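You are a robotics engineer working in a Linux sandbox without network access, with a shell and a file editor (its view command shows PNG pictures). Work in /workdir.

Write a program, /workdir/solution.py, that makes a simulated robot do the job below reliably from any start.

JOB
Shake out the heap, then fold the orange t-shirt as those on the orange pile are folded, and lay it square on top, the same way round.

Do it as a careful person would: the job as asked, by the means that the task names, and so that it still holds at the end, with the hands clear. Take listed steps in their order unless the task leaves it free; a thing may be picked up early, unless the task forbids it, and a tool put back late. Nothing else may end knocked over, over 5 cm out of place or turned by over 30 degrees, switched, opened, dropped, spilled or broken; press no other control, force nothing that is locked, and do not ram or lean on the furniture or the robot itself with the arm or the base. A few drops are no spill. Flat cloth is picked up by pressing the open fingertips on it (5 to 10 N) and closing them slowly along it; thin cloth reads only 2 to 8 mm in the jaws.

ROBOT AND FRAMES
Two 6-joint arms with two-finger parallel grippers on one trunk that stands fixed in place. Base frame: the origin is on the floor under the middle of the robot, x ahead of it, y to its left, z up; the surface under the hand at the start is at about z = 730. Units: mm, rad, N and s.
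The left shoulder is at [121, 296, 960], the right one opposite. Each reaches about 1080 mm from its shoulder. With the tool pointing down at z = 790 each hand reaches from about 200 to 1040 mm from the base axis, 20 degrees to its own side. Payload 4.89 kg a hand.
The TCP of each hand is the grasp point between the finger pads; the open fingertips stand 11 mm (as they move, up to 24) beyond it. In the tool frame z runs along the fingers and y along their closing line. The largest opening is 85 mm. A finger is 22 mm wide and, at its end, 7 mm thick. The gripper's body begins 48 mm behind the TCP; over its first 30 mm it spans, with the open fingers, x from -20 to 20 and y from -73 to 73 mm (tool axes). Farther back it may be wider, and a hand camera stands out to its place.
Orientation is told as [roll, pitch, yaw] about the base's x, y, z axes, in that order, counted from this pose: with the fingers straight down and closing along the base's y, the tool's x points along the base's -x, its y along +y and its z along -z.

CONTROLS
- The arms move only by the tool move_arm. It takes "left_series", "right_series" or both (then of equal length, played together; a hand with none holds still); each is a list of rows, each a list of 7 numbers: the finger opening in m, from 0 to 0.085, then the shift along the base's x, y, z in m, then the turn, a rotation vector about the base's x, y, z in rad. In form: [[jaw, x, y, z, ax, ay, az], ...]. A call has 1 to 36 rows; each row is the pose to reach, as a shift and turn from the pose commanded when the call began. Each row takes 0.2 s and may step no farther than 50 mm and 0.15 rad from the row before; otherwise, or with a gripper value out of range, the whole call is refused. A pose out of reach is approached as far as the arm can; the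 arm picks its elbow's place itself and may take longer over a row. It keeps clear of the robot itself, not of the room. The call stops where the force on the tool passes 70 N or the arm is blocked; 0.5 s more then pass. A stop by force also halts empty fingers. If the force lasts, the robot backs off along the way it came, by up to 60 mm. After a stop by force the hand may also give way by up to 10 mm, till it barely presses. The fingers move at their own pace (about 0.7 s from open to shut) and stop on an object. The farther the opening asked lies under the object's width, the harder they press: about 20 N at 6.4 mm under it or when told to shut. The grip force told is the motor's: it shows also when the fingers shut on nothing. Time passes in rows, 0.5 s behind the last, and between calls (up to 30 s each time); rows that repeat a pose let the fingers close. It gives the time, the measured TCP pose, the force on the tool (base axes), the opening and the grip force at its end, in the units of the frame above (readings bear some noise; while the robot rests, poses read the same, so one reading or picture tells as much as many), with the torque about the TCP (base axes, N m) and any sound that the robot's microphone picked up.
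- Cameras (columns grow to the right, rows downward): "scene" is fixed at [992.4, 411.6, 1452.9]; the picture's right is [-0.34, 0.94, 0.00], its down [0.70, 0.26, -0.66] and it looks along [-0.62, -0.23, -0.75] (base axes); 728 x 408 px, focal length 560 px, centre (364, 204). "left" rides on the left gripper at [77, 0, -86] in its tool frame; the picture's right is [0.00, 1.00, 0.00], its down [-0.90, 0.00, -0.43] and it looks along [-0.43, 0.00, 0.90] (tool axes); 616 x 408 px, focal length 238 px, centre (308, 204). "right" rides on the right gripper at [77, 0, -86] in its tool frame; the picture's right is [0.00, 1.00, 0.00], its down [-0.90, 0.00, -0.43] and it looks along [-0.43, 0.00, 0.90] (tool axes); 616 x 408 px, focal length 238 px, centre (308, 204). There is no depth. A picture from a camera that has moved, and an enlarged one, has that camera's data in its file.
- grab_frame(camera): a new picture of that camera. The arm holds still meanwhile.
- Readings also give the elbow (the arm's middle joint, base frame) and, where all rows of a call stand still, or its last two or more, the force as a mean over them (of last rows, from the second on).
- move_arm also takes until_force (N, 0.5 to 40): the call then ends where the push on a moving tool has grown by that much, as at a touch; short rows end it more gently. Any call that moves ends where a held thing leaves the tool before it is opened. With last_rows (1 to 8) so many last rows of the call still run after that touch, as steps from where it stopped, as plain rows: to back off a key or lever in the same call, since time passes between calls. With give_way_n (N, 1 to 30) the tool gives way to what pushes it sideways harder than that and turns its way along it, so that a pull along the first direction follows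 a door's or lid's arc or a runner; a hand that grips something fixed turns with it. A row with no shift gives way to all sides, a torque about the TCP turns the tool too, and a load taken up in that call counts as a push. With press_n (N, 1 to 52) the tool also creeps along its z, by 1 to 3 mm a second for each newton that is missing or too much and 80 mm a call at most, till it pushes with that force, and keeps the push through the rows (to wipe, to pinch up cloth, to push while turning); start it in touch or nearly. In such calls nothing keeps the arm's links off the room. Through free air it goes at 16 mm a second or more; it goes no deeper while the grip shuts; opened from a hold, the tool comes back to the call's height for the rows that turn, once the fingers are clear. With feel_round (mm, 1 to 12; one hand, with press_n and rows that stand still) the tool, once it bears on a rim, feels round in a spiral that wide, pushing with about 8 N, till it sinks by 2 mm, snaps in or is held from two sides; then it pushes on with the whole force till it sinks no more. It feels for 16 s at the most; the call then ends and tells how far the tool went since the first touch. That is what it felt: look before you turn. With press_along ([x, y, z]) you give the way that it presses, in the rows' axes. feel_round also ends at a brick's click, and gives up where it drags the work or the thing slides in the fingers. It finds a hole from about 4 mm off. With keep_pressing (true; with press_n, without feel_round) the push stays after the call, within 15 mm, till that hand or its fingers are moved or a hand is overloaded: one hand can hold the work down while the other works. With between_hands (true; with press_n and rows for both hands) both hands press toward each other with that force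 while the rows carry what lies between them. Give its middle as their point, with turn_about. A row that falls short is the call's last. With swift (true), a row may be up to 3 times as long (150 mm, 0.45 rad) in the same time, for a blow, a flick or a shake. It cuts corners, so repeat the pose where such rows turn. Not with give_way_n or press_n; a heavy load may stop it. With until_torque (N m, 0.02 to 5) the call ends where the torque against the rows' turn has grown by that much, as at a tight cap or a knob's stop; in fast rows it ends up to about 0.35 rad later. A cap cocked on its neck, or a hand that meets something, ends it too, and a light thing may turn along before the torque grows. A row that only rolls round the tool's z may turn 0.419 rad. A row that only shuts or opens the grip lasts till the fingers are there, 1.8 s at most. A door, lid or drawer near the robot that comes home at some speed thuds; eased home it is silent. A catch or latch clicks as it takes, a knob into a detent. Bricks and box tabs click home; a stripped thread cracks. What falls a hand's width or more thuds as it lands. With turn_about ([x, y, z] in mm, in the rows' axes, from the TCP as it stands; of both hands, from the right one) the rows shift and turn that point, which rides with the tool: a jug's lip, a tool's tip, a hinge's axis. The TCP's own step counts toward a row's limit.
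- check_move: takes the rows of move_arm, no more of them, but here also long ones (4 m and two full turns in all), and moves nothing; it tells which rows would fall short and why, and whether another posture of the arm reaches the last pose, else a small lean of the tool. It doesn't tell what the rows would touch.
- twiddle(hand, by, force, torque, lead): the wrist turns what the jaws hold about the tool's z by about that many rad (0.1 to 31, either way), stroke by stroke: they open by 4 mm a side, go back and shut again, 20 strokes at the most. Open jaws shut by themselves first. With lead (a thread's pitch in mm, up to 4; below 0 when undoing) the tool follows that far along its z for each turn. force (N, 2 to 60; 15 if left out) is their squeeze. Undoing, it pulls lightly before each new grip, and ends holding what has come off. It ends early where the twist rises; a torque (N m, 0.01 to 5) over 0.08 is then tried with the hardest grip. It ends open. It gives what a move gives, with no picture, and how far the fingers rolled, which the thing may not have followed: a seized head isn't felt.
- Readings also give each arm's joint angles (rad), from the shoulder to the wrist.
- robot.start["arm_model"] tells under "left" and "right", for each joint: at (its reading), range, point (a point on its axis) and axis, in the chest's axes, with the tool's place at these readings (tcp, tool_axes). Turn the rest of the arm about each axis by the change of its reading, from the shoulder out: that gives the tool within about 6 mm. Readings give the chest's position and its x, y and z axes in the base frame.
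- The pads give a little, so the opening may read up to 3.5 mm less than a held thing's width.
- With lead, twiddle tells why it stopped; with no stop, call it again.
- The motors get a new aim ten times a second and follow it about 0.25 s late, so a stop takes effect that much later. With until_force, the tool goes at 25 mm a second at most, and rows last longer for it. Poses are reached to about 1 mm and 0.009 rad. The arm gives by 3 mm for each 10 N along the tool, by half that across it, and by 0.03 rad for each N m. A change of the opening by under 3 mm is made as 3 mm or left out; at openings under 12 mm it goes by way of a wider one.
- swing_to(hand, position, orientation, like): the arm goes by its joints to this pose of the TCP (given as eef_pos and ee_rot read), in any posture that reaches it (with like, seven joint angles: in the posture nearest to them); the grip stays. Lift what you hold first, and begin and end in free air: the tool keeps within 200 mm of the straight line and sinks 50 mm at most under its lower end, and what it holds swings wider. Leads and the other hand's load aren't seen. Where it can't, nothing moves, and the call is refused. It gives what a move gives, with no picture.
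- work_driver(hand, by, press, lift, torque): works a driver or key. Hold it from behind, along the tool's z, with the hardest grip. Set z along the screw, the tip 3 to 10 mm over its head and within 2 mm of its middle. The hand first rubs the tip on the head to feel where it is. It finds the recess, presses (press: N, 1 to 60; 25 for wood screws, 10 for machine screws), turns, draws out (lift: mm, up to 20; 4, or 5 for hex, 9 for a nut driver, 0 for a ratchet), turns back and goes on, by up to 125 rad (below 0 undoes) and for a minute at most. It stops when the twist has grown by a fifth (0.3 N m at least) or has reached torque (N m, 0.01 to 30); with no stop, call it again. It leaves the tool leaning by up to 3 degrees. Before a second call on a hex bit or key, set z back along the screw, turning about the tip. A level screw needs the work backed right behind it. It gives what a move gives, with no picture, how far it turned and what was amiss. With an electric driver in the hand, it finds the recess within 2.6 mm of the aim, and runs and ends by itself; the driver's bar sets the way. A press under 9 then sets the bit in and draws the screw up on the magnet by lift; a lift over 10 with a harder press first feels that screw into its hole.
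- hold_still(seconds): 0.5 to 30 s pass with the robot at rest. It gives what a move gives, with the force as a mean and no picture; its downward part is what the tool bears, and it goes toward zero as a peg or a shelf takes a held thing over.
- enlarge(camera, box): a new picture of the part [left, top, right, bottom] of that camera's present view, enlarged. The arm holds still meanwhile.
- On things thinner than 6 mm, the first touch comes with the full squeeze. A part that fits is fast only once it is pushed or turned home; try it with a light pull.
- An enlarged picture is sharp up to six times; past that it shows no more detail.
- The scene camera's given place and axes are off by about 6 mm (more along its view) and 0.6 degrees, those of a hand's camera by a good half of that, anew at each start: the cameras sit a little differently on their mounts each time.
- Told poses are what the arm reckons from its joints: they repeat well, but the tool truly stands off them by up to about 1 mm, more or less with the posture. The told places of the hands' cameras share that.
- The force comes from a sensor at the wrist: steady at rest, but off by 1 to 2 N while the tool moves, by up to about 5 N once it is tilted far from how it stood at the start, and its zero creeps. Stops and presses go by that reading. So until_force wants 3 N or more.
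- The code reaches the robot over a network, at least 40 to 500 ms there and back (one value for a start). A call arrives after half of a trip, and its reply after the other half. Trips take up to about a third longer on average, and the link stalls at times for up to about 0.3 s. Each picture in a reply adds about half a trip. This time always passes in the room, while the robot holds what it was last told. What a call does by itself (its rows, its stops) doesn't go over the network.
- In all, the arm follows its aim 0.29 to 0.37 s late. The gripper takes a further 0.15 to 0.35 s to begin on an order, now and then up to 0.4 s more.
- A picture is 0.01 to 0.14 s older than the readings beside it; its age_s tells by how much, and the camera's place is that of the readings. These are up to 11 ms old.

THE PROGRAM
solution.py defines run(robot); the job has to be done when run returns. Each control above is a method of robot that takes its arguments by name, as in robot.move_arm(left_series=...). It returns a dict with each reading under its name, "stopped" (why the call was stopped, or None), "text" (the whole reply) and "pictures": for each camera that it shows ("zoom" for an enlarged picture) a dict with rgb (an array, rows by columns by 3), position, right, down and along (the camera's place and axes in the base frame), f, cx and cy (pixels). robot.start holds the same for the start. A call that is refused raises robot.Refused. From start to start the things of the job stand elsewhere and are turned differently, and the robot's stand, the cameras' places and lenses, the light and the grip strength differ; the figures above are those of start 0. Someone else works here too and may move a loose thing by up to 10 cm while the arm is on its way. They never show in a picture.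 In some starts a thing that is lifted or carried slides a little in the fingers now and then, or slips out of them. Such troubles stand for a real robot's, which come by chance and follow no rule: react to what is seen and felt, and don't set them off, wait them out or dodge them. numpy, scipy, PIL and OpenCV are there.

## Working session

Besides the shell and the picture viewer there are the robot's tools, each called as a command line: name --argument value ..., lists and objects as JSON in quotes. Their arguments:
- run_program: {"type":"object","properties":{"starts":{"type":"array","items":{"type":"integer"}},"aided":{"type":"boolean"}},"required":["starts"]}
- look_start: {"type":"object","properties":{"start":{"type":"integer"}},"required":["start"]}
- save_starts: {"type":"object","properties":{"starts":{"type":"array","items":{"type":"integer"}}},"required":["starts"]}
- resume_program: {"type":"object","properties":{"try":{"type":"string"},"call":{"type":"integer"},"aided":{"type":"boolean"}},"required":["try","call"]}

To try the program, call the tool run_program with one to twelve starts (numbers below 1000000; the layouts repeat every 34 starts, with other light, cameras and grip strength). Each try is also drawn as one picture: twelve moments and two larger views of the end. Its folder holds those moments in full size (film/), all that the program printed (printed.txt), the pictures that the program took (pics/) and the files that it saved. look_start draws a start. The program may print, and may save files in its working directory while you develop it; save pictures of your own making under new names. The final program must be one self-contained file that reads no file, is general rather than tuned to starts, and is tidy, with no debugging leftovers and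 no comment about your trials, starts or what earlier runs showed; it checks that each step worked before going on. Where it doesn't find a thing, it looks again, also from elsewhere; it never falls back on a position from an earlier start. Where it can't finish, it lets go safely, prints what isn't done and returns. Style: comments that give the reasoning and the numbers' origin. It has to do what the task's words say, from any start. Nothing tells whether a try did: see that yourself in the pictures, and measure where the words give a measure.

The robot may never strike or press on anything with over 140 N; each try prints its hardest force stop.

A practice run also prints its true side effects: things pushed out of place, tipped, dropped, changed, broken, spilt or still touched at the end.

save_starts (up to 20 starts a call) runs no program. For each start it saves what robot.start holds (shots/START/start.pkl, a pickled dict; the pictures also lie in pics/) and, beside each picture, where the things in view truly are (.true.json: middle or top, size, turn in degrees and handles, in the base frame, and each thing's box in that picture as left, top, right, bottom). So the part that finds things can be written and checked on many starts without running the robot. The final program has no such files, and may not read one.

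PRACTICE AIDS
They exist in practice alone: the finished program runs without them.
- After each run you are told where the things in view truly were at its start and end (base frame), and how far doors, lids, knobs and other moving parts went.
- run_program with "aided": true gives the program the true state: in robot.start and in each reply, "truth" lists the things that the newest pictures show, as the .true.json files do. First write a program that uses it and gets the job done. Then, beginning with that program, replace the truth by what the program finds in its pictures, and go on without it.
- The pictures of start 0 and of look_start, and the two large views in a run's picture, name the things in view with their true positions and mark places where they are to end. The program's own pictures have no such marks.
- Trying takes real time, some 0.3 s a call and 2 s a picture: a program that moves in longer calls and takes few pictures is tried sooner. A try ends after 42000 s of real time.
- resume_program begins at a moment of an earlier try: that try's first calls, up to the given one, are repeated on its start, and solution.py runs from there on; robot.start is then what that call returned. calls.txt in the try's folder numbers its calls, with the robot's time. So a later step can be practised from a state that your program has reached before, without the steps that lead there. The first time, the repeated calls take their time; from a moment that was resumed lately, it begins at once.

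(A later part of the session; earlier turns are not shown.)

run_program --starts '[443,444,450,452,457,459,465,468,470,475]'

```text
start 443: the program ran to its end; ended at 227 s after 83 calls; force stops 0; side effects: none; picture: runs/036_start443/film.png
truly, at the start (base frame, mm): orange t-shirt middle [650.0, 402.0, 764.0], its own corners (two of the hem, then the upper outer ends) [[720.0, 410.0, 732.0], [663.0, 399.0, 731.0], [616.0, 499.0, 731.0], [702.0, 326.0, 731.0]], the middle of its top edge [560.0, 425.0, 732.0], 20% lying open; folded orange t-shirt middle [606.0, 75.0, 761.0], turned -85.0 degrees; folded orange t-shirt middle [618.0, 83.0, 740.0], turned -87.0 degrees; round brush middle [392.0, 777.0, 781.0], turned -115.0 degrees
truly, at the end (base frame, mm): orange t-shirt middle [596.0, 72.0, 787.0], its own corners (two of the hem, then the upper outer ends) [[656.0, 109.0, 773.0], [677.0, 31.0, 775.0], [633.0, 129.0, 782.0], [647.0, 12.0, 793.0]], the middle of its top edge [715.0, 79.0, 773.0], 25% lying open; folded orange t-shirt middle [606.0, 75.0, 761.0], turned -84.0 degrees; folded orange t-shirt middle [618.0, 83.0, 740.0], turned -87.0 degrees
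Done: the shirt lies folded on the pile.

start 444: the program ran to its end; ended at 219 s after 83 calls; force stops 0; side effects: none; picture: runs/036_start444/film.png
truly, at the start (base frame, mm): orange t-shirt middle [650.0, 402.0, 764.0], its own corners (two of the hem, then the upper outer ends) [[720.0, 410.0, 732.0], [663.0, 399.0, 731.0], [616.0, 499.0, 731.0], [702.0, 326.0, 731.0]], the middle of its top edge [560.0, 425.0, 732.0], 20% lying open; folded orange t-shirt middle [586.0, 78.0, 761.0], turned -85.0 degrees; folded orange t-shirt middle [598.0, 86.0, 740.0], turned -88.0 degrees; round brush middle [475.0, 715.0, 781.0], turned -79.0 degrees; rod oil bottle middle [466.0, 764.0, 786.0], turned -79.0 degrees; sheet cleaner bottle middle [456.0, 817.0, 789.0], turned -79.0 degrees; caddy middle [461.0, 792.0, 746.0], turned -79.0 degrees
truly, at the end (base frame, mm): orange t-shirt middle [571.0, 74.0, 787.0], its own corners (two of the hem, then the upper outer ends) [[629.0, 103.0, 774.0], [627.0, 53.0, 773.0], [614.0, 124.0, 782.0], [636.0, 20.0, 779.0]], the middle of its top edge [698.0, 80.0, 773.0], 26% lying open; folded orange t-shirt middle [586.0, 78.0, 761.0], turned -85.0 degrees; folded orange t-shirt middle [598.0, 86.0, 740.0], turned -88.0 degrees
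Done: the shirt lies folded on the pile.

start 450: the program ran to its end; ended at 227 s after 77 calls; force stops 0; side effects: none; picture: runs/036_start450/film.png
truly, at the start (base frame, mm): orange t-shirt middle [658.0, 426.0, 763.0], its own corners (two of the hem, then the upper outer ends) [[663.0, 471.0, 731.0], [669.0, 415.0, 732.0], [664.0, 310.0, 731.0], [595.0, 453.0, 733.0]], the middle of its top edge [661.0, 393.0, 782.0], 18% lying open; folded orange t-shirt middle [582.0, 13.0, 761.0], turned -84.0 degrees; round brush middle [400.0, 676.0, 781.0], turned -107.0 degrees; folded orange t-shirt middle [593.0, 22.0, 740.0], turned -86.0 degrees; rod oil bottle middle [415.0, 724.0, 786.0], turned -107.0 degrees; sheet cleaner bottle middle [431.0, 776.0, 789.0], turned -107.0 degrees; caddy middle [423.0, 751.0, 746.0], turned -107.0 degrees
truly, at the end (base frame, mm): orange t-shirt middle [570.0, 11.0, 788.0], its own corners (two of the hem, then the upper outer ends) [[616.0, 26.0, 774.0], [631.0, -32.0, 773.0], [596.0, 80.0, 780.0], [617.0, -54.0, 799.0]], the middle of its top edge [692.0, 18.0, 773.0], 24% lying open; folded orange t-shirt middle [582.0, 13.0, 761.0], turned -84.0 degrees; folded orange t-shirt middle [593.0, 22.0, 740.0], turned -86.0 degrees
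Done: the shirt lies folded on the pile.

start 452: the program ran to its end; ended at 188 s after 77 calls; force stops 0; side effects: none; picture: runs/036_start452/film.png
truly, at the start (base frame, mm): orange t-shirt middle [652.0, 444.0, 763.0], its own corners (two of the hem, then the upper outer ends) [[647.0, 400.0, 731.0], [641.0, 455.0, 732.0], [646.0, 560.0, 731.0], [715.0, 417.0, 733.0]], the middle of its top edge [649.0, 477.0, 782.0], 18% lying open; folded orange t-shirt middle [583.0, 38.0, 761.0], turned -94.0 degrees; folded orange t-shirt middle [593.0, 37.0, 740.0], turned -96.0 degrees; round brush middle [372.0, 762.0, 781.0], turned -103.0 degrees; rod oil bottle middle [384.0, 811.0, 786.0], turned -103.0 degrees
truly, at the end (base frame, mm): orange t-shirt middle [559.0, 42.0, 788.0], its own corners (two of the hem, then the upper outer ends) [[651.0, 56.0, 773.0], [632.0, 7.0, 773.0], [579.0, 115.0, 780.0], [599.0, -24.0, 792.0]], the middle of its top edge [666.0, 42.0, 773.0], 23% lying open; folded orange t-shirt middle [583.0, 38.0, 761.0], turned -94.0 degrees; folded orange t-shirt middle [593.0, 37.0, 740.0], turned -96.0 degrees
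Done: the shirt lies folded on the pile.

start 457: the program ran to its end; ended at 208 s after 77 calls; force stops 0; side effects: none; picture: runs/036_start457/film.png
truly, at the start (base frame, mm): orange t-shirt middle [658.0, 426.0, 763.0], its own corners (two of the hem, then the upper outer ends) [[663.0, 470.0, 731.0], [669.0, 415.0, 732.0], [664.0, 310.0, 731.0], [595.0, 453.0, 733.0]], the middle of its top edge [661.0, 393.0, 782.0], 18% lying open; folded orange t-shirt middle [578.0, 49.0, 761.0], turned -84.0 degrees; folded orange t-shirt middle [590.0, 58.0, 740.0], turned -86.0 degrees; round brush middle [526.0, 819.0, 781.0], turned -80.0 degrees; rod oil bottle middle [517.0, 868.0, 786.0], turned -80.0 degrees; sheet cleaner bottle middle [508.0, 921.0, 789.0], turned -80.0 degrees; caddy middle [512.0, 896.0, 746.0], turned -80.0 degrees; glue stick middle [499.0, 972.0, 778.0], turned -80.0 degrees
truly, at the end (base frame, mm): orange t-shirt middle [578.0, 47.0, 786.0], its own corners (two of the hem, then the upper outer ends) [[642.0, 85.0, 773.0], [645.0, 20.0, 773.0], [619.0, 105.0, 783.0], [632.0, -7.0, 799.0]], the middle of its top edge [695.0, 58.0, 771.0], 26% lying open; folded orange t-shirt middle [578.0, 49.0, 761.0], turned -84.0 degrees; folded orange t-shirt middle [590.0, 57.0, 740.0], turned -86.0 degrees
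Done: the shirt lies folded on the pile.

start 459: the program ran to its end; ended at 213 s after 77 calls; force stops 0; side effects: none; picture: runs/036_start459/film.png
truly, at the start (base frame, mm): orange t-shirt middle [658.0, 426.0, 763.0], its own corners (two of the hem, then the upper outer ends) [[663.0, 470.0, 731.0], [669.0, 415.0, 732.0], [664.0, 310.0, 731.0], [595.0, 453.0, 733.0]], the middle of its top edge [661.0, 393.0, 782.0], 18% lying open; folded orange t-shirt middle [591.0, 60.0, 761.0], turned -69.0 degrees; folded orange t-shirt middle [599.0, 69.0, 740.0], turned -72.0 degrees; round brush middle [509.0, 807.0, 781.0], turned -62.0 degrees; rod oil bottle middle [485.0, 851.0, 786.0], turned -62.0 degrees; sheet cleaner bottle middle [460.0, 899.0, 789.0], turned -62.0 degrees
truly, at the end (base frame, mm): orange t-shirt middle [589.0, 60.0, 786.0], its own corners (two of the hem, then the upper outer ends) [[634.0, 91.0, 773.0], [657.0, 20.0, 774.0], [642.0, 94.0, 783.0], [665.0, 35.0, 784.0]], the middle of its top edge [699.0, 113.0, 766.0], 28% lying open; folded orange t-shirt middle [591.0, 60.0, 761.0], turned -69.0 degrees; folded orange t-shirt middle [599.0, 69.0, 740.0], turned -72.0 degrees
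Done: the shirt lies folded on the pile.

start 465: the program ran to its end; ended at 225 s after 83 calls; force stops 0; side effects: none; picture: runs/036_start465/film.png
truly, at the start (base frame, mm): orange t-shirt middle [700.0, 402.0, 764.0], its own corners (two of the hem, then the upper outer ends) [[770.0, 410.0, 732.0], [713.0, 399.0, 731.0], [666.0, 499.0, 731.0], [752.0, 326.0, 731.0]], the middle of its top edge [610.0, 425.0, 732.0], 20% lying open; folded orange t-shirt middle [633.0, 20.0, 761.0], turned -96.0 degrees; folded orange t-shirt middle [643.0, 17.0, 740.0], turned -98.0 degrees; round brush middle [477.0, 826.0, 781.0], turned -115.0 degrees
truly, at the end (base frame, mm): orange t-shirt middle [614.0, 25.0, 787.0], its own corners (two of the hem, then the upper outer ends) [[694.0, 39.0, 775.0], [685.0, -18.0, 777.0], [648.0, 87.0, 781.0], [638.0, -49.0, 790.0]], the middle of its top edge [737.0, 9.0, 773.0], 25% lying open; folded orange t-shirt middle [633.0, 20.0, 761.0], turned -96.0 degrees; folded orange t-shirt middle [643.0, 17.0, 740.0], turned -98.0 degrees
Done: the shirt lies folded on the pile.

start 468: the program ran to its end; ended at 377 s after 139 calls; force stops 0; side effects: none; picture: runs/036_start468/film.png
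truly, at the start (base frame, mm): orange t-shirt middle [710.0, 368.0, 764.0], its own corners (two of the hem, then the upper outer ends) [[640.0, 360.0, 732.0], [697.0, 371.0, 731.0], [744.0, 271.0, 731.0], [658.0, 444.0, 731.0]], the middle of its top edge [800.0, 345.0, 732.0], 20% lying open; folded orange t-shirt middle [642.0, 4.0, 761.0], turned -73.0 degrees; folded orange t-shirt middle [651.0, 15.0, 740.0], turned -75.0 degrees; round brush middle [441.0, 719.0, 781.0], turned -114.0 degrees; rod oil bottle middle [461.0, 765.0, 786.0], turned -114.0 degrees; sheet cleaner bottle middle [483.0, 814.0, 789.0], turned -114.0 degrees; caddy middle [472.0, 791.0, 746.0], turned -114.0 degrees; glue stick middle [504.0, 862.0, 778.0], turned -114.0 degrees
truly, at the end (base frame, mm): orange t-shirt middle [620.0, -2.0, 786.0], its own corners (two of the hem, then the upper outer ends) [[688.0, 55.0, 774.0], [724.0, -8.0, 776.0], [633.0, 65.0, 781.0], [680.0, -45.0, 791.0]], the middle of its top edge [729.0, 31.0, 773.0], 25% lying open; folded orange t-shirt middle [638.0, 7.0, 761.0], turned -70.0 degrees; folded orange t-shirt middle [647.0, 16.0, 740.0], turned -74.0 degrees
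Starting over: the shirt does not lie square on the pile
Done: the shirt lies folded on the pile.

start 470: the program ran to its end; ended at 206 s after 78 calls; force stops 0; side effects: none; picture: runs/036_start470/film.png
truly, at the start (base frame, mm): orange t-shirt middle [658.0, 376.0, 763.0], its own corners (two of the hem, then the upper outer ends) [[663.0, 421.0, 731.0], [669.0, 365.0, 732.0], [664.0, 260.0, 731.0], [595.0, 403.0, 733.0]], the middle of its top edge [661.0, 343.0, 782.0], 18% lying open; folded orange t-shirt middle [594.0, 69.0, 761.0], turned -66.0 degrees; folded orange t-shirt middle [601.0, 76.0, 740.0], turned -68.0 degrees; round brush middle [451.0, 770.0, 781.0], turned -100.0 degrees; rod oil bottle middle [460.0, 819.0, 786.0], turned -100.0 degrees
truly, at the end (base frame, mm): orange t-shirt middle [587.0, 64.0, 785.0], its own corners (two of the hem, then the upper outer ends) [[633.0, 112.0, 773.0], [657.0, 56.0, 773.0], [619.0, 108.0, 788.0], [664.0, 38.0, 787.0]], the middle of its top edge [698.0, 117.0, 772.0], 28% lying open; folded orange t-shirt middle [594.0, 69.0, 761.0], turned -66.0 degrees; folded orange t-shirt middle [601.0, 76.0, 740.0], turned -68.0 degrees
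Done: the shirt lies folded on the pile.

start 475: the program ran to its end; ended at 272 s after 110 calls; force stops 0; side effects: none; picture: runs/036_start475/film.png
truly, at the start (base frame, mm): orange t-shirt middle [652.0, 344.0, 763.0], its own corners (two of the hem, then the upper outer ends) [[647.0, 300.0, 731.0], [641.0, 355.0, 732.0], [646.0, 460.0, 731.0], [715.0, 317.0, 733.0]], the middle of its top edge [649.0, 377.0, 782.0], 18% lying open; folded orange t-shirt middle [600.0, 19.0, 761.0], turned -91.0 degrees; folded orange t-shirt middle [610.0, 20.0, 740.0], turned -94.0 degrees; round brush middle [487.0, 631.0, 781.0], turned -59.0 degrees; rod oil bottle middle [461.0, 674.0, 786.0], turned -59.0 degrees; sheet cleaner bottle middle [433.0, 720.0, 789.0], turned -59.0 degrees; caddy middle [447.0, 698.0, 746.0], turned -59.0 degrees; glue stick middle [407.0, 765.0, 778.0], turned -59.0 degrees
truly, at the end (base frame, mm): orange t-shirt middle [582.0, 20.0, 788.0], its own corners (two of the hem, then the upper outer ends) [[665.0, 59.0, 776.0], [663.0, -38.0, 776.0], [640.0, 66.0, 781.0], [602.0, -43.0, 797.0]], the middle of its top edge [688.0, 24.0, 773.0], 24% lying open; folded orange t-shirt middle [600.0, 19.0, 761.0], turned -91.0 degrees; folded orange t-shirt middle [610.0, 20.0, 740.0], turned -94.0 degrees
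Done: the shirt lies folded on the pile.
```

```bash
cd /workdir; md5sum solution.py runs/036_start443/solution.py; python3 dev/fin3.py all runs/036_start*; python3 - <<'E'
import numpy as np,math
T={443:((596,72),(715,79),(606,75),-84),444:((571,74),(698,80),(586,78),-85),450:((570,11),(692,18),(582,13),-84),452:((559,42),(666,42),(583,38),-94),457:((578,47),(695,58),(578,49),-84),459:((589,60),(699,113),(591,60),-69),465:((614,25),(737,9),(633,20),-96),468:((620,-2),(729,31),(638,7),-70),470:((587,64),(698,117),(594,69),-66),475:((582,20),(688,24),(600,19),-91)}
for s,(c,n,p,a) in T.items():
    t=math.radians(a+90); F=np.array([[math.cos(t),math.sin(t)],[-math.sin(t),math.cos(t)]])
    print(s,'middle-pile',(F@np.subtract(c,p)).round(),'neck-pile',(F@np.subtract(n,p)).round())
E
```

```text
4392f8500af41adaf01fb76a6caf54f7  solution.py
4392f8500af41adaf01fb76a6caf54f7  runs/036_start443/solution.py
036_start443 110 pile 221x182 overhang far,left,near,right [11.3, -3.0, -0.3, -1.0] shift [17.8, 1.0] bulge 4.0
036_start444 111 pile 219x181 overhang far,left,near,right [10.7, -2.7, 6.4, 6.8] shift [21.5, -2.2] bulge 4.4
036_start450 104 pile 221x183 overhang far,left,near,right [10.7, -3.0, 2.6, -3.4] shift [19.0, 5.8] bulge 2.7
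036_start452 101 pile 220x180 overhang far,left,near,right [-4.9, 0.3, 15.7, -3.3] shift [-0.6, 6.5] bulge 4.8
036_start457 103 pile 220x180 overhang far,left,near,right [12.9, -2.1, -4.1, 3.4] shift [23.0, 1.2] bulge 5.2
036_start459 104 pile 219x179 overhang far,left,near,right [15.8, 8.9, -3.0, 12.1] shift [29.9, 15.2] bulge 10.1
036_start465 109 pile 218x179 overhang far,left,near,right [2.6, 1.3, 7.3, -3.3] shift [13.8, 8.3] bulge 3.5
036_start468 92 pile 223x182 overhang far,left,near,right [14.1, 10.5, -2.7, 10.2] shift [19.0, 5.9] bulge 16.6
036_start468 176 pile 223x182 overhang far,left,near,right [-6.1, 2.8, 7.2, 0.3] shift [0.9, -0.0] bulge 5.1
036_start470 105 pile 224x182 overhang far,left,near,right [10.5, -0.8, 3.4, 8.7] shift [24.0, 1.6] bulge 5.2
036_start475 141 pile 221x181 overhang far,left,near,right [-4.9, 3.3, 7.7, 2.5] shift [4.7, 8.1] bulge 6.8
443 middle-pile [-10.  -2.] neck-pile [109.  -7.]
444 middle-pile [-15.  -3.] neck-pile [112.  -8.]
450 middle-pile [-12.  -1.] neck-pile [110.  -7.]
452 middle-pile [-24.   2.] neck-pile [83. 10.]
457 middle-pile [-0. -2.] neck-pile [117.  -3.]
459 middle-pile [-2.  1.] neck-pile [120.  11.]
465 middle-pile [-19.   3.] neck-pile [105.  -0.]
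468 middle-pile [-20.  -2.] neck-pile [94. -9.]
470 middle-pile [-8. -2.] neck-pile [115.   2.]
475 middle-pile [-18.   1.] neck-pile [88.  7.]
```

View /workdir/view/a.png

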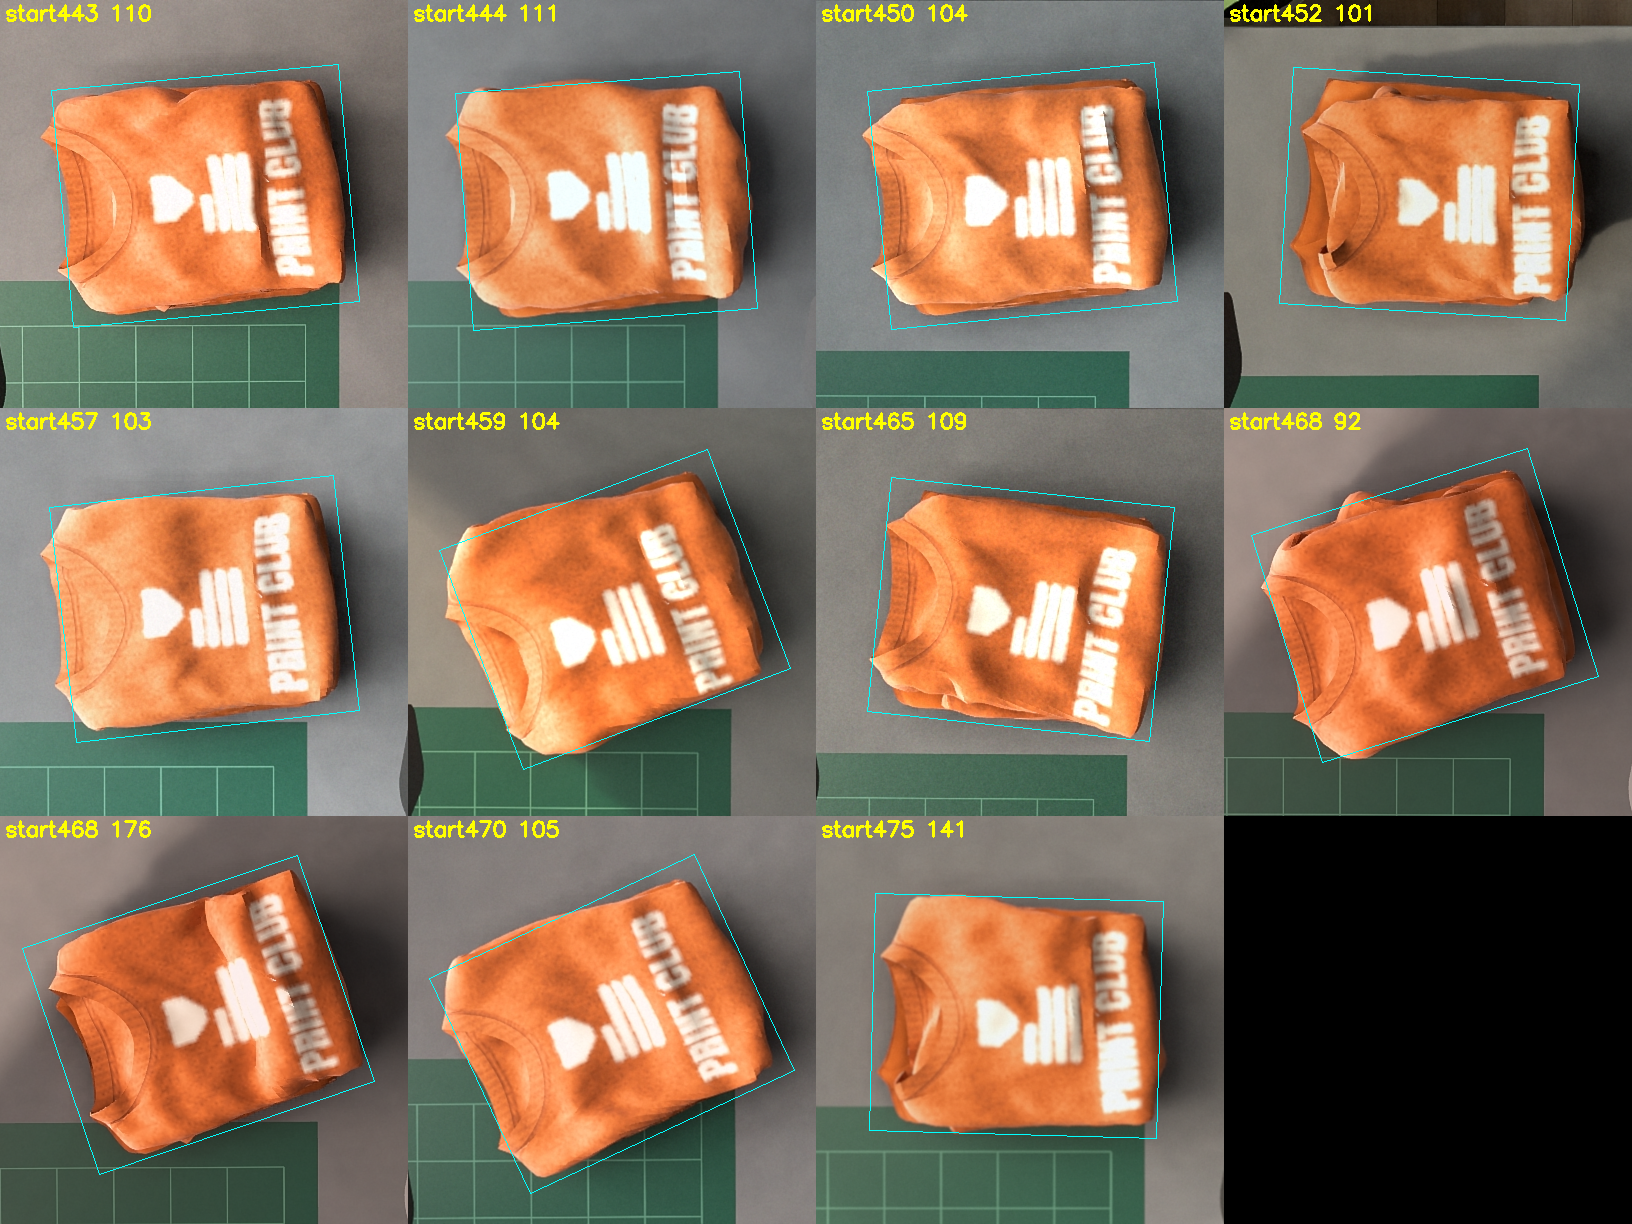

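View /workdir/runs/036_start452/film.png

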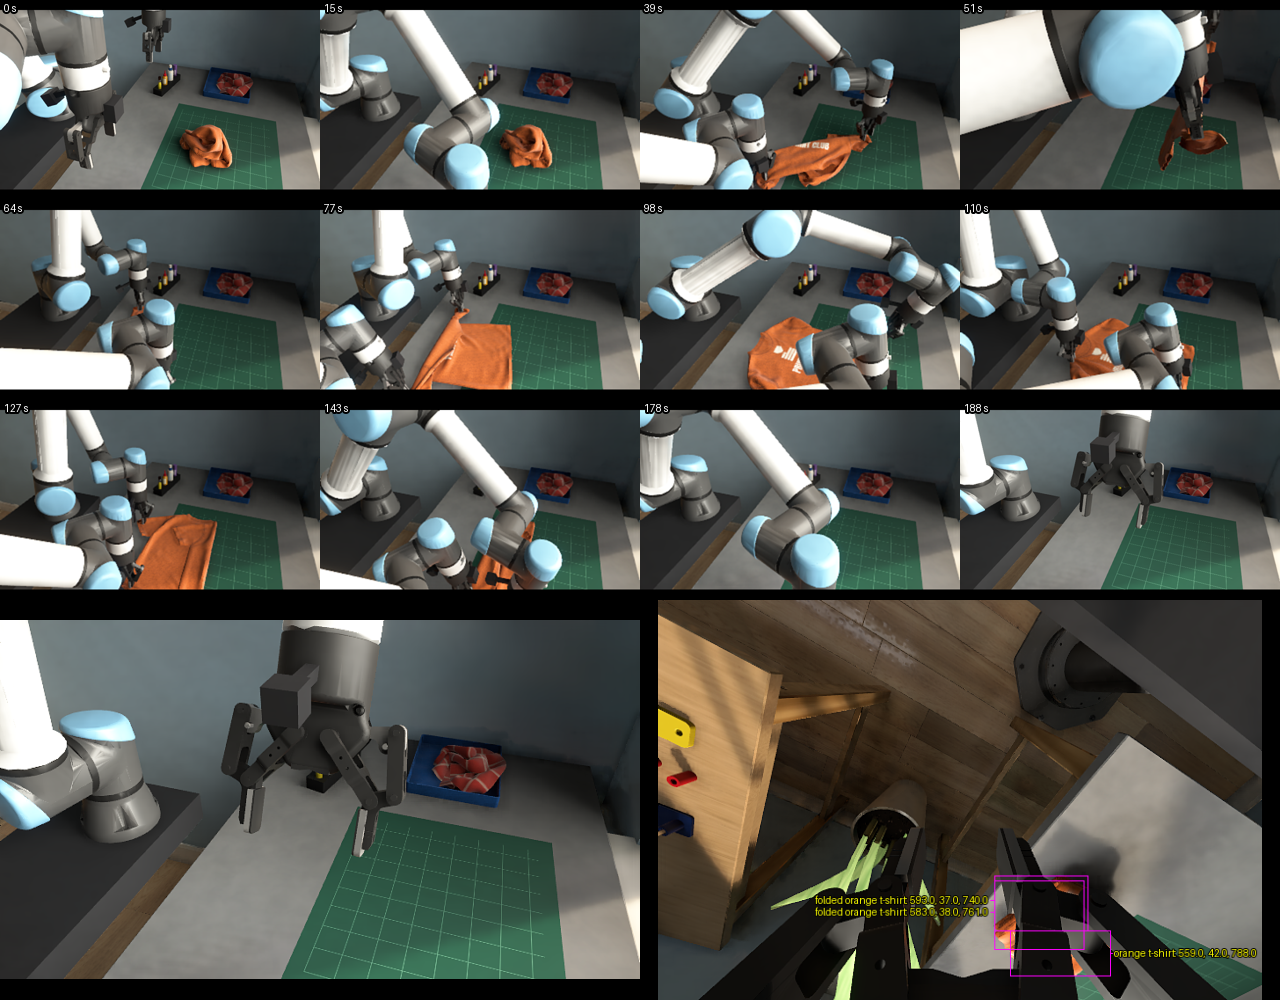

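```bash
cd /workdir; cat runs/036_start*/printed.txt | sort | uniq -c; cmp solution.py runs/036_start452/solution.py && echo same; grep -n -i "start [0-9]\|trial\|run [0-9]\|DEV\|open(" solution.py; sed -n 1,13p solution.py; tail -12 solution.py
```

```text
     10 Done: the shirt lies folded on the pile.
      1 Starting over: the shirt does not lie square on the pile
same
144:        trials = [(hand, lean + 0.08 * step) for hand, lean in leans.items() for step in (AHEAD, -AHEAD, LEFT, -LEFT)]
145:        trials = [(hand, lean, {**arms, hand: arm(hand, lean)}) for hand, lean in trials if np.linalg.norm(lean) < 1.2]
146:        strains = [strain(trial[2]) for trial in trials]
147:        if not trials or min(strains) > max(least - 1, 0):
149:        hand, lean, arms = trials[int(np.argmin(strains))]
"""Shake out the orange t-shirt, fold it like those on the pile and lay it on top.

1. Survey: the table's edges, the pile (place, turn, height) and the free lane to its left.
2. Shake out: a cloth that hangs from one point has a corner lowest, and one that hangs from two
   corners lays itself open when it is drawn down onto the table. That is repeated until the hem
   shows; hung from its hem, the shirt comes to lie flat, and it is laid with the print up.
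3. Fold: lifted along one fold line, the shirt drops that side behind it and is laid on its face.
   The other side is folded over, then the hem is folded up to the collar.
4. Stack: the pack is lifted by its fold and drawn onto the pile with the print up.

Every step is checked in the jaws and in a picture; a spoilt fold is shaken out again.
Lengths are in mm, in the base frame; a height is counted from the table.
"""
                last = self.start_over()


def run(robot):
    job = Job(robot)
    try:
        job.do(rounds=4)
        print("Done: the shirt lies folded on the pile.")
    except (Setback, robot.Refused) as setback:
        with suppress(robot.Refused):
            job.put_down()
        print("Not done: the shirt is not folded neatly on the pile, because", setback)
```

```bash
cd /workdir && md5sum solution.py src_036/solution.py 2>/dev/null; wc -l solution.py; python3 -m py_compile solution.py && echo compiles; grep -nE "open\(|imwrite|pickle|truth|\.save\(|DEV" solution.py | head; ls -d */ | head -40
```

```text
4392f8500af41adaf01fb76a6caf54f7  solution.py
4392f8500af41adaf01fb76a6caf54f7  src_036/solution.py
1101 solution.py
compiles
__pycache__/
dev/
pics/
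runs/
shots/
src/
src_017/
src_019/
src_020/
src_022/
src_024/
src_027/
src_036/
start0/
view/
```

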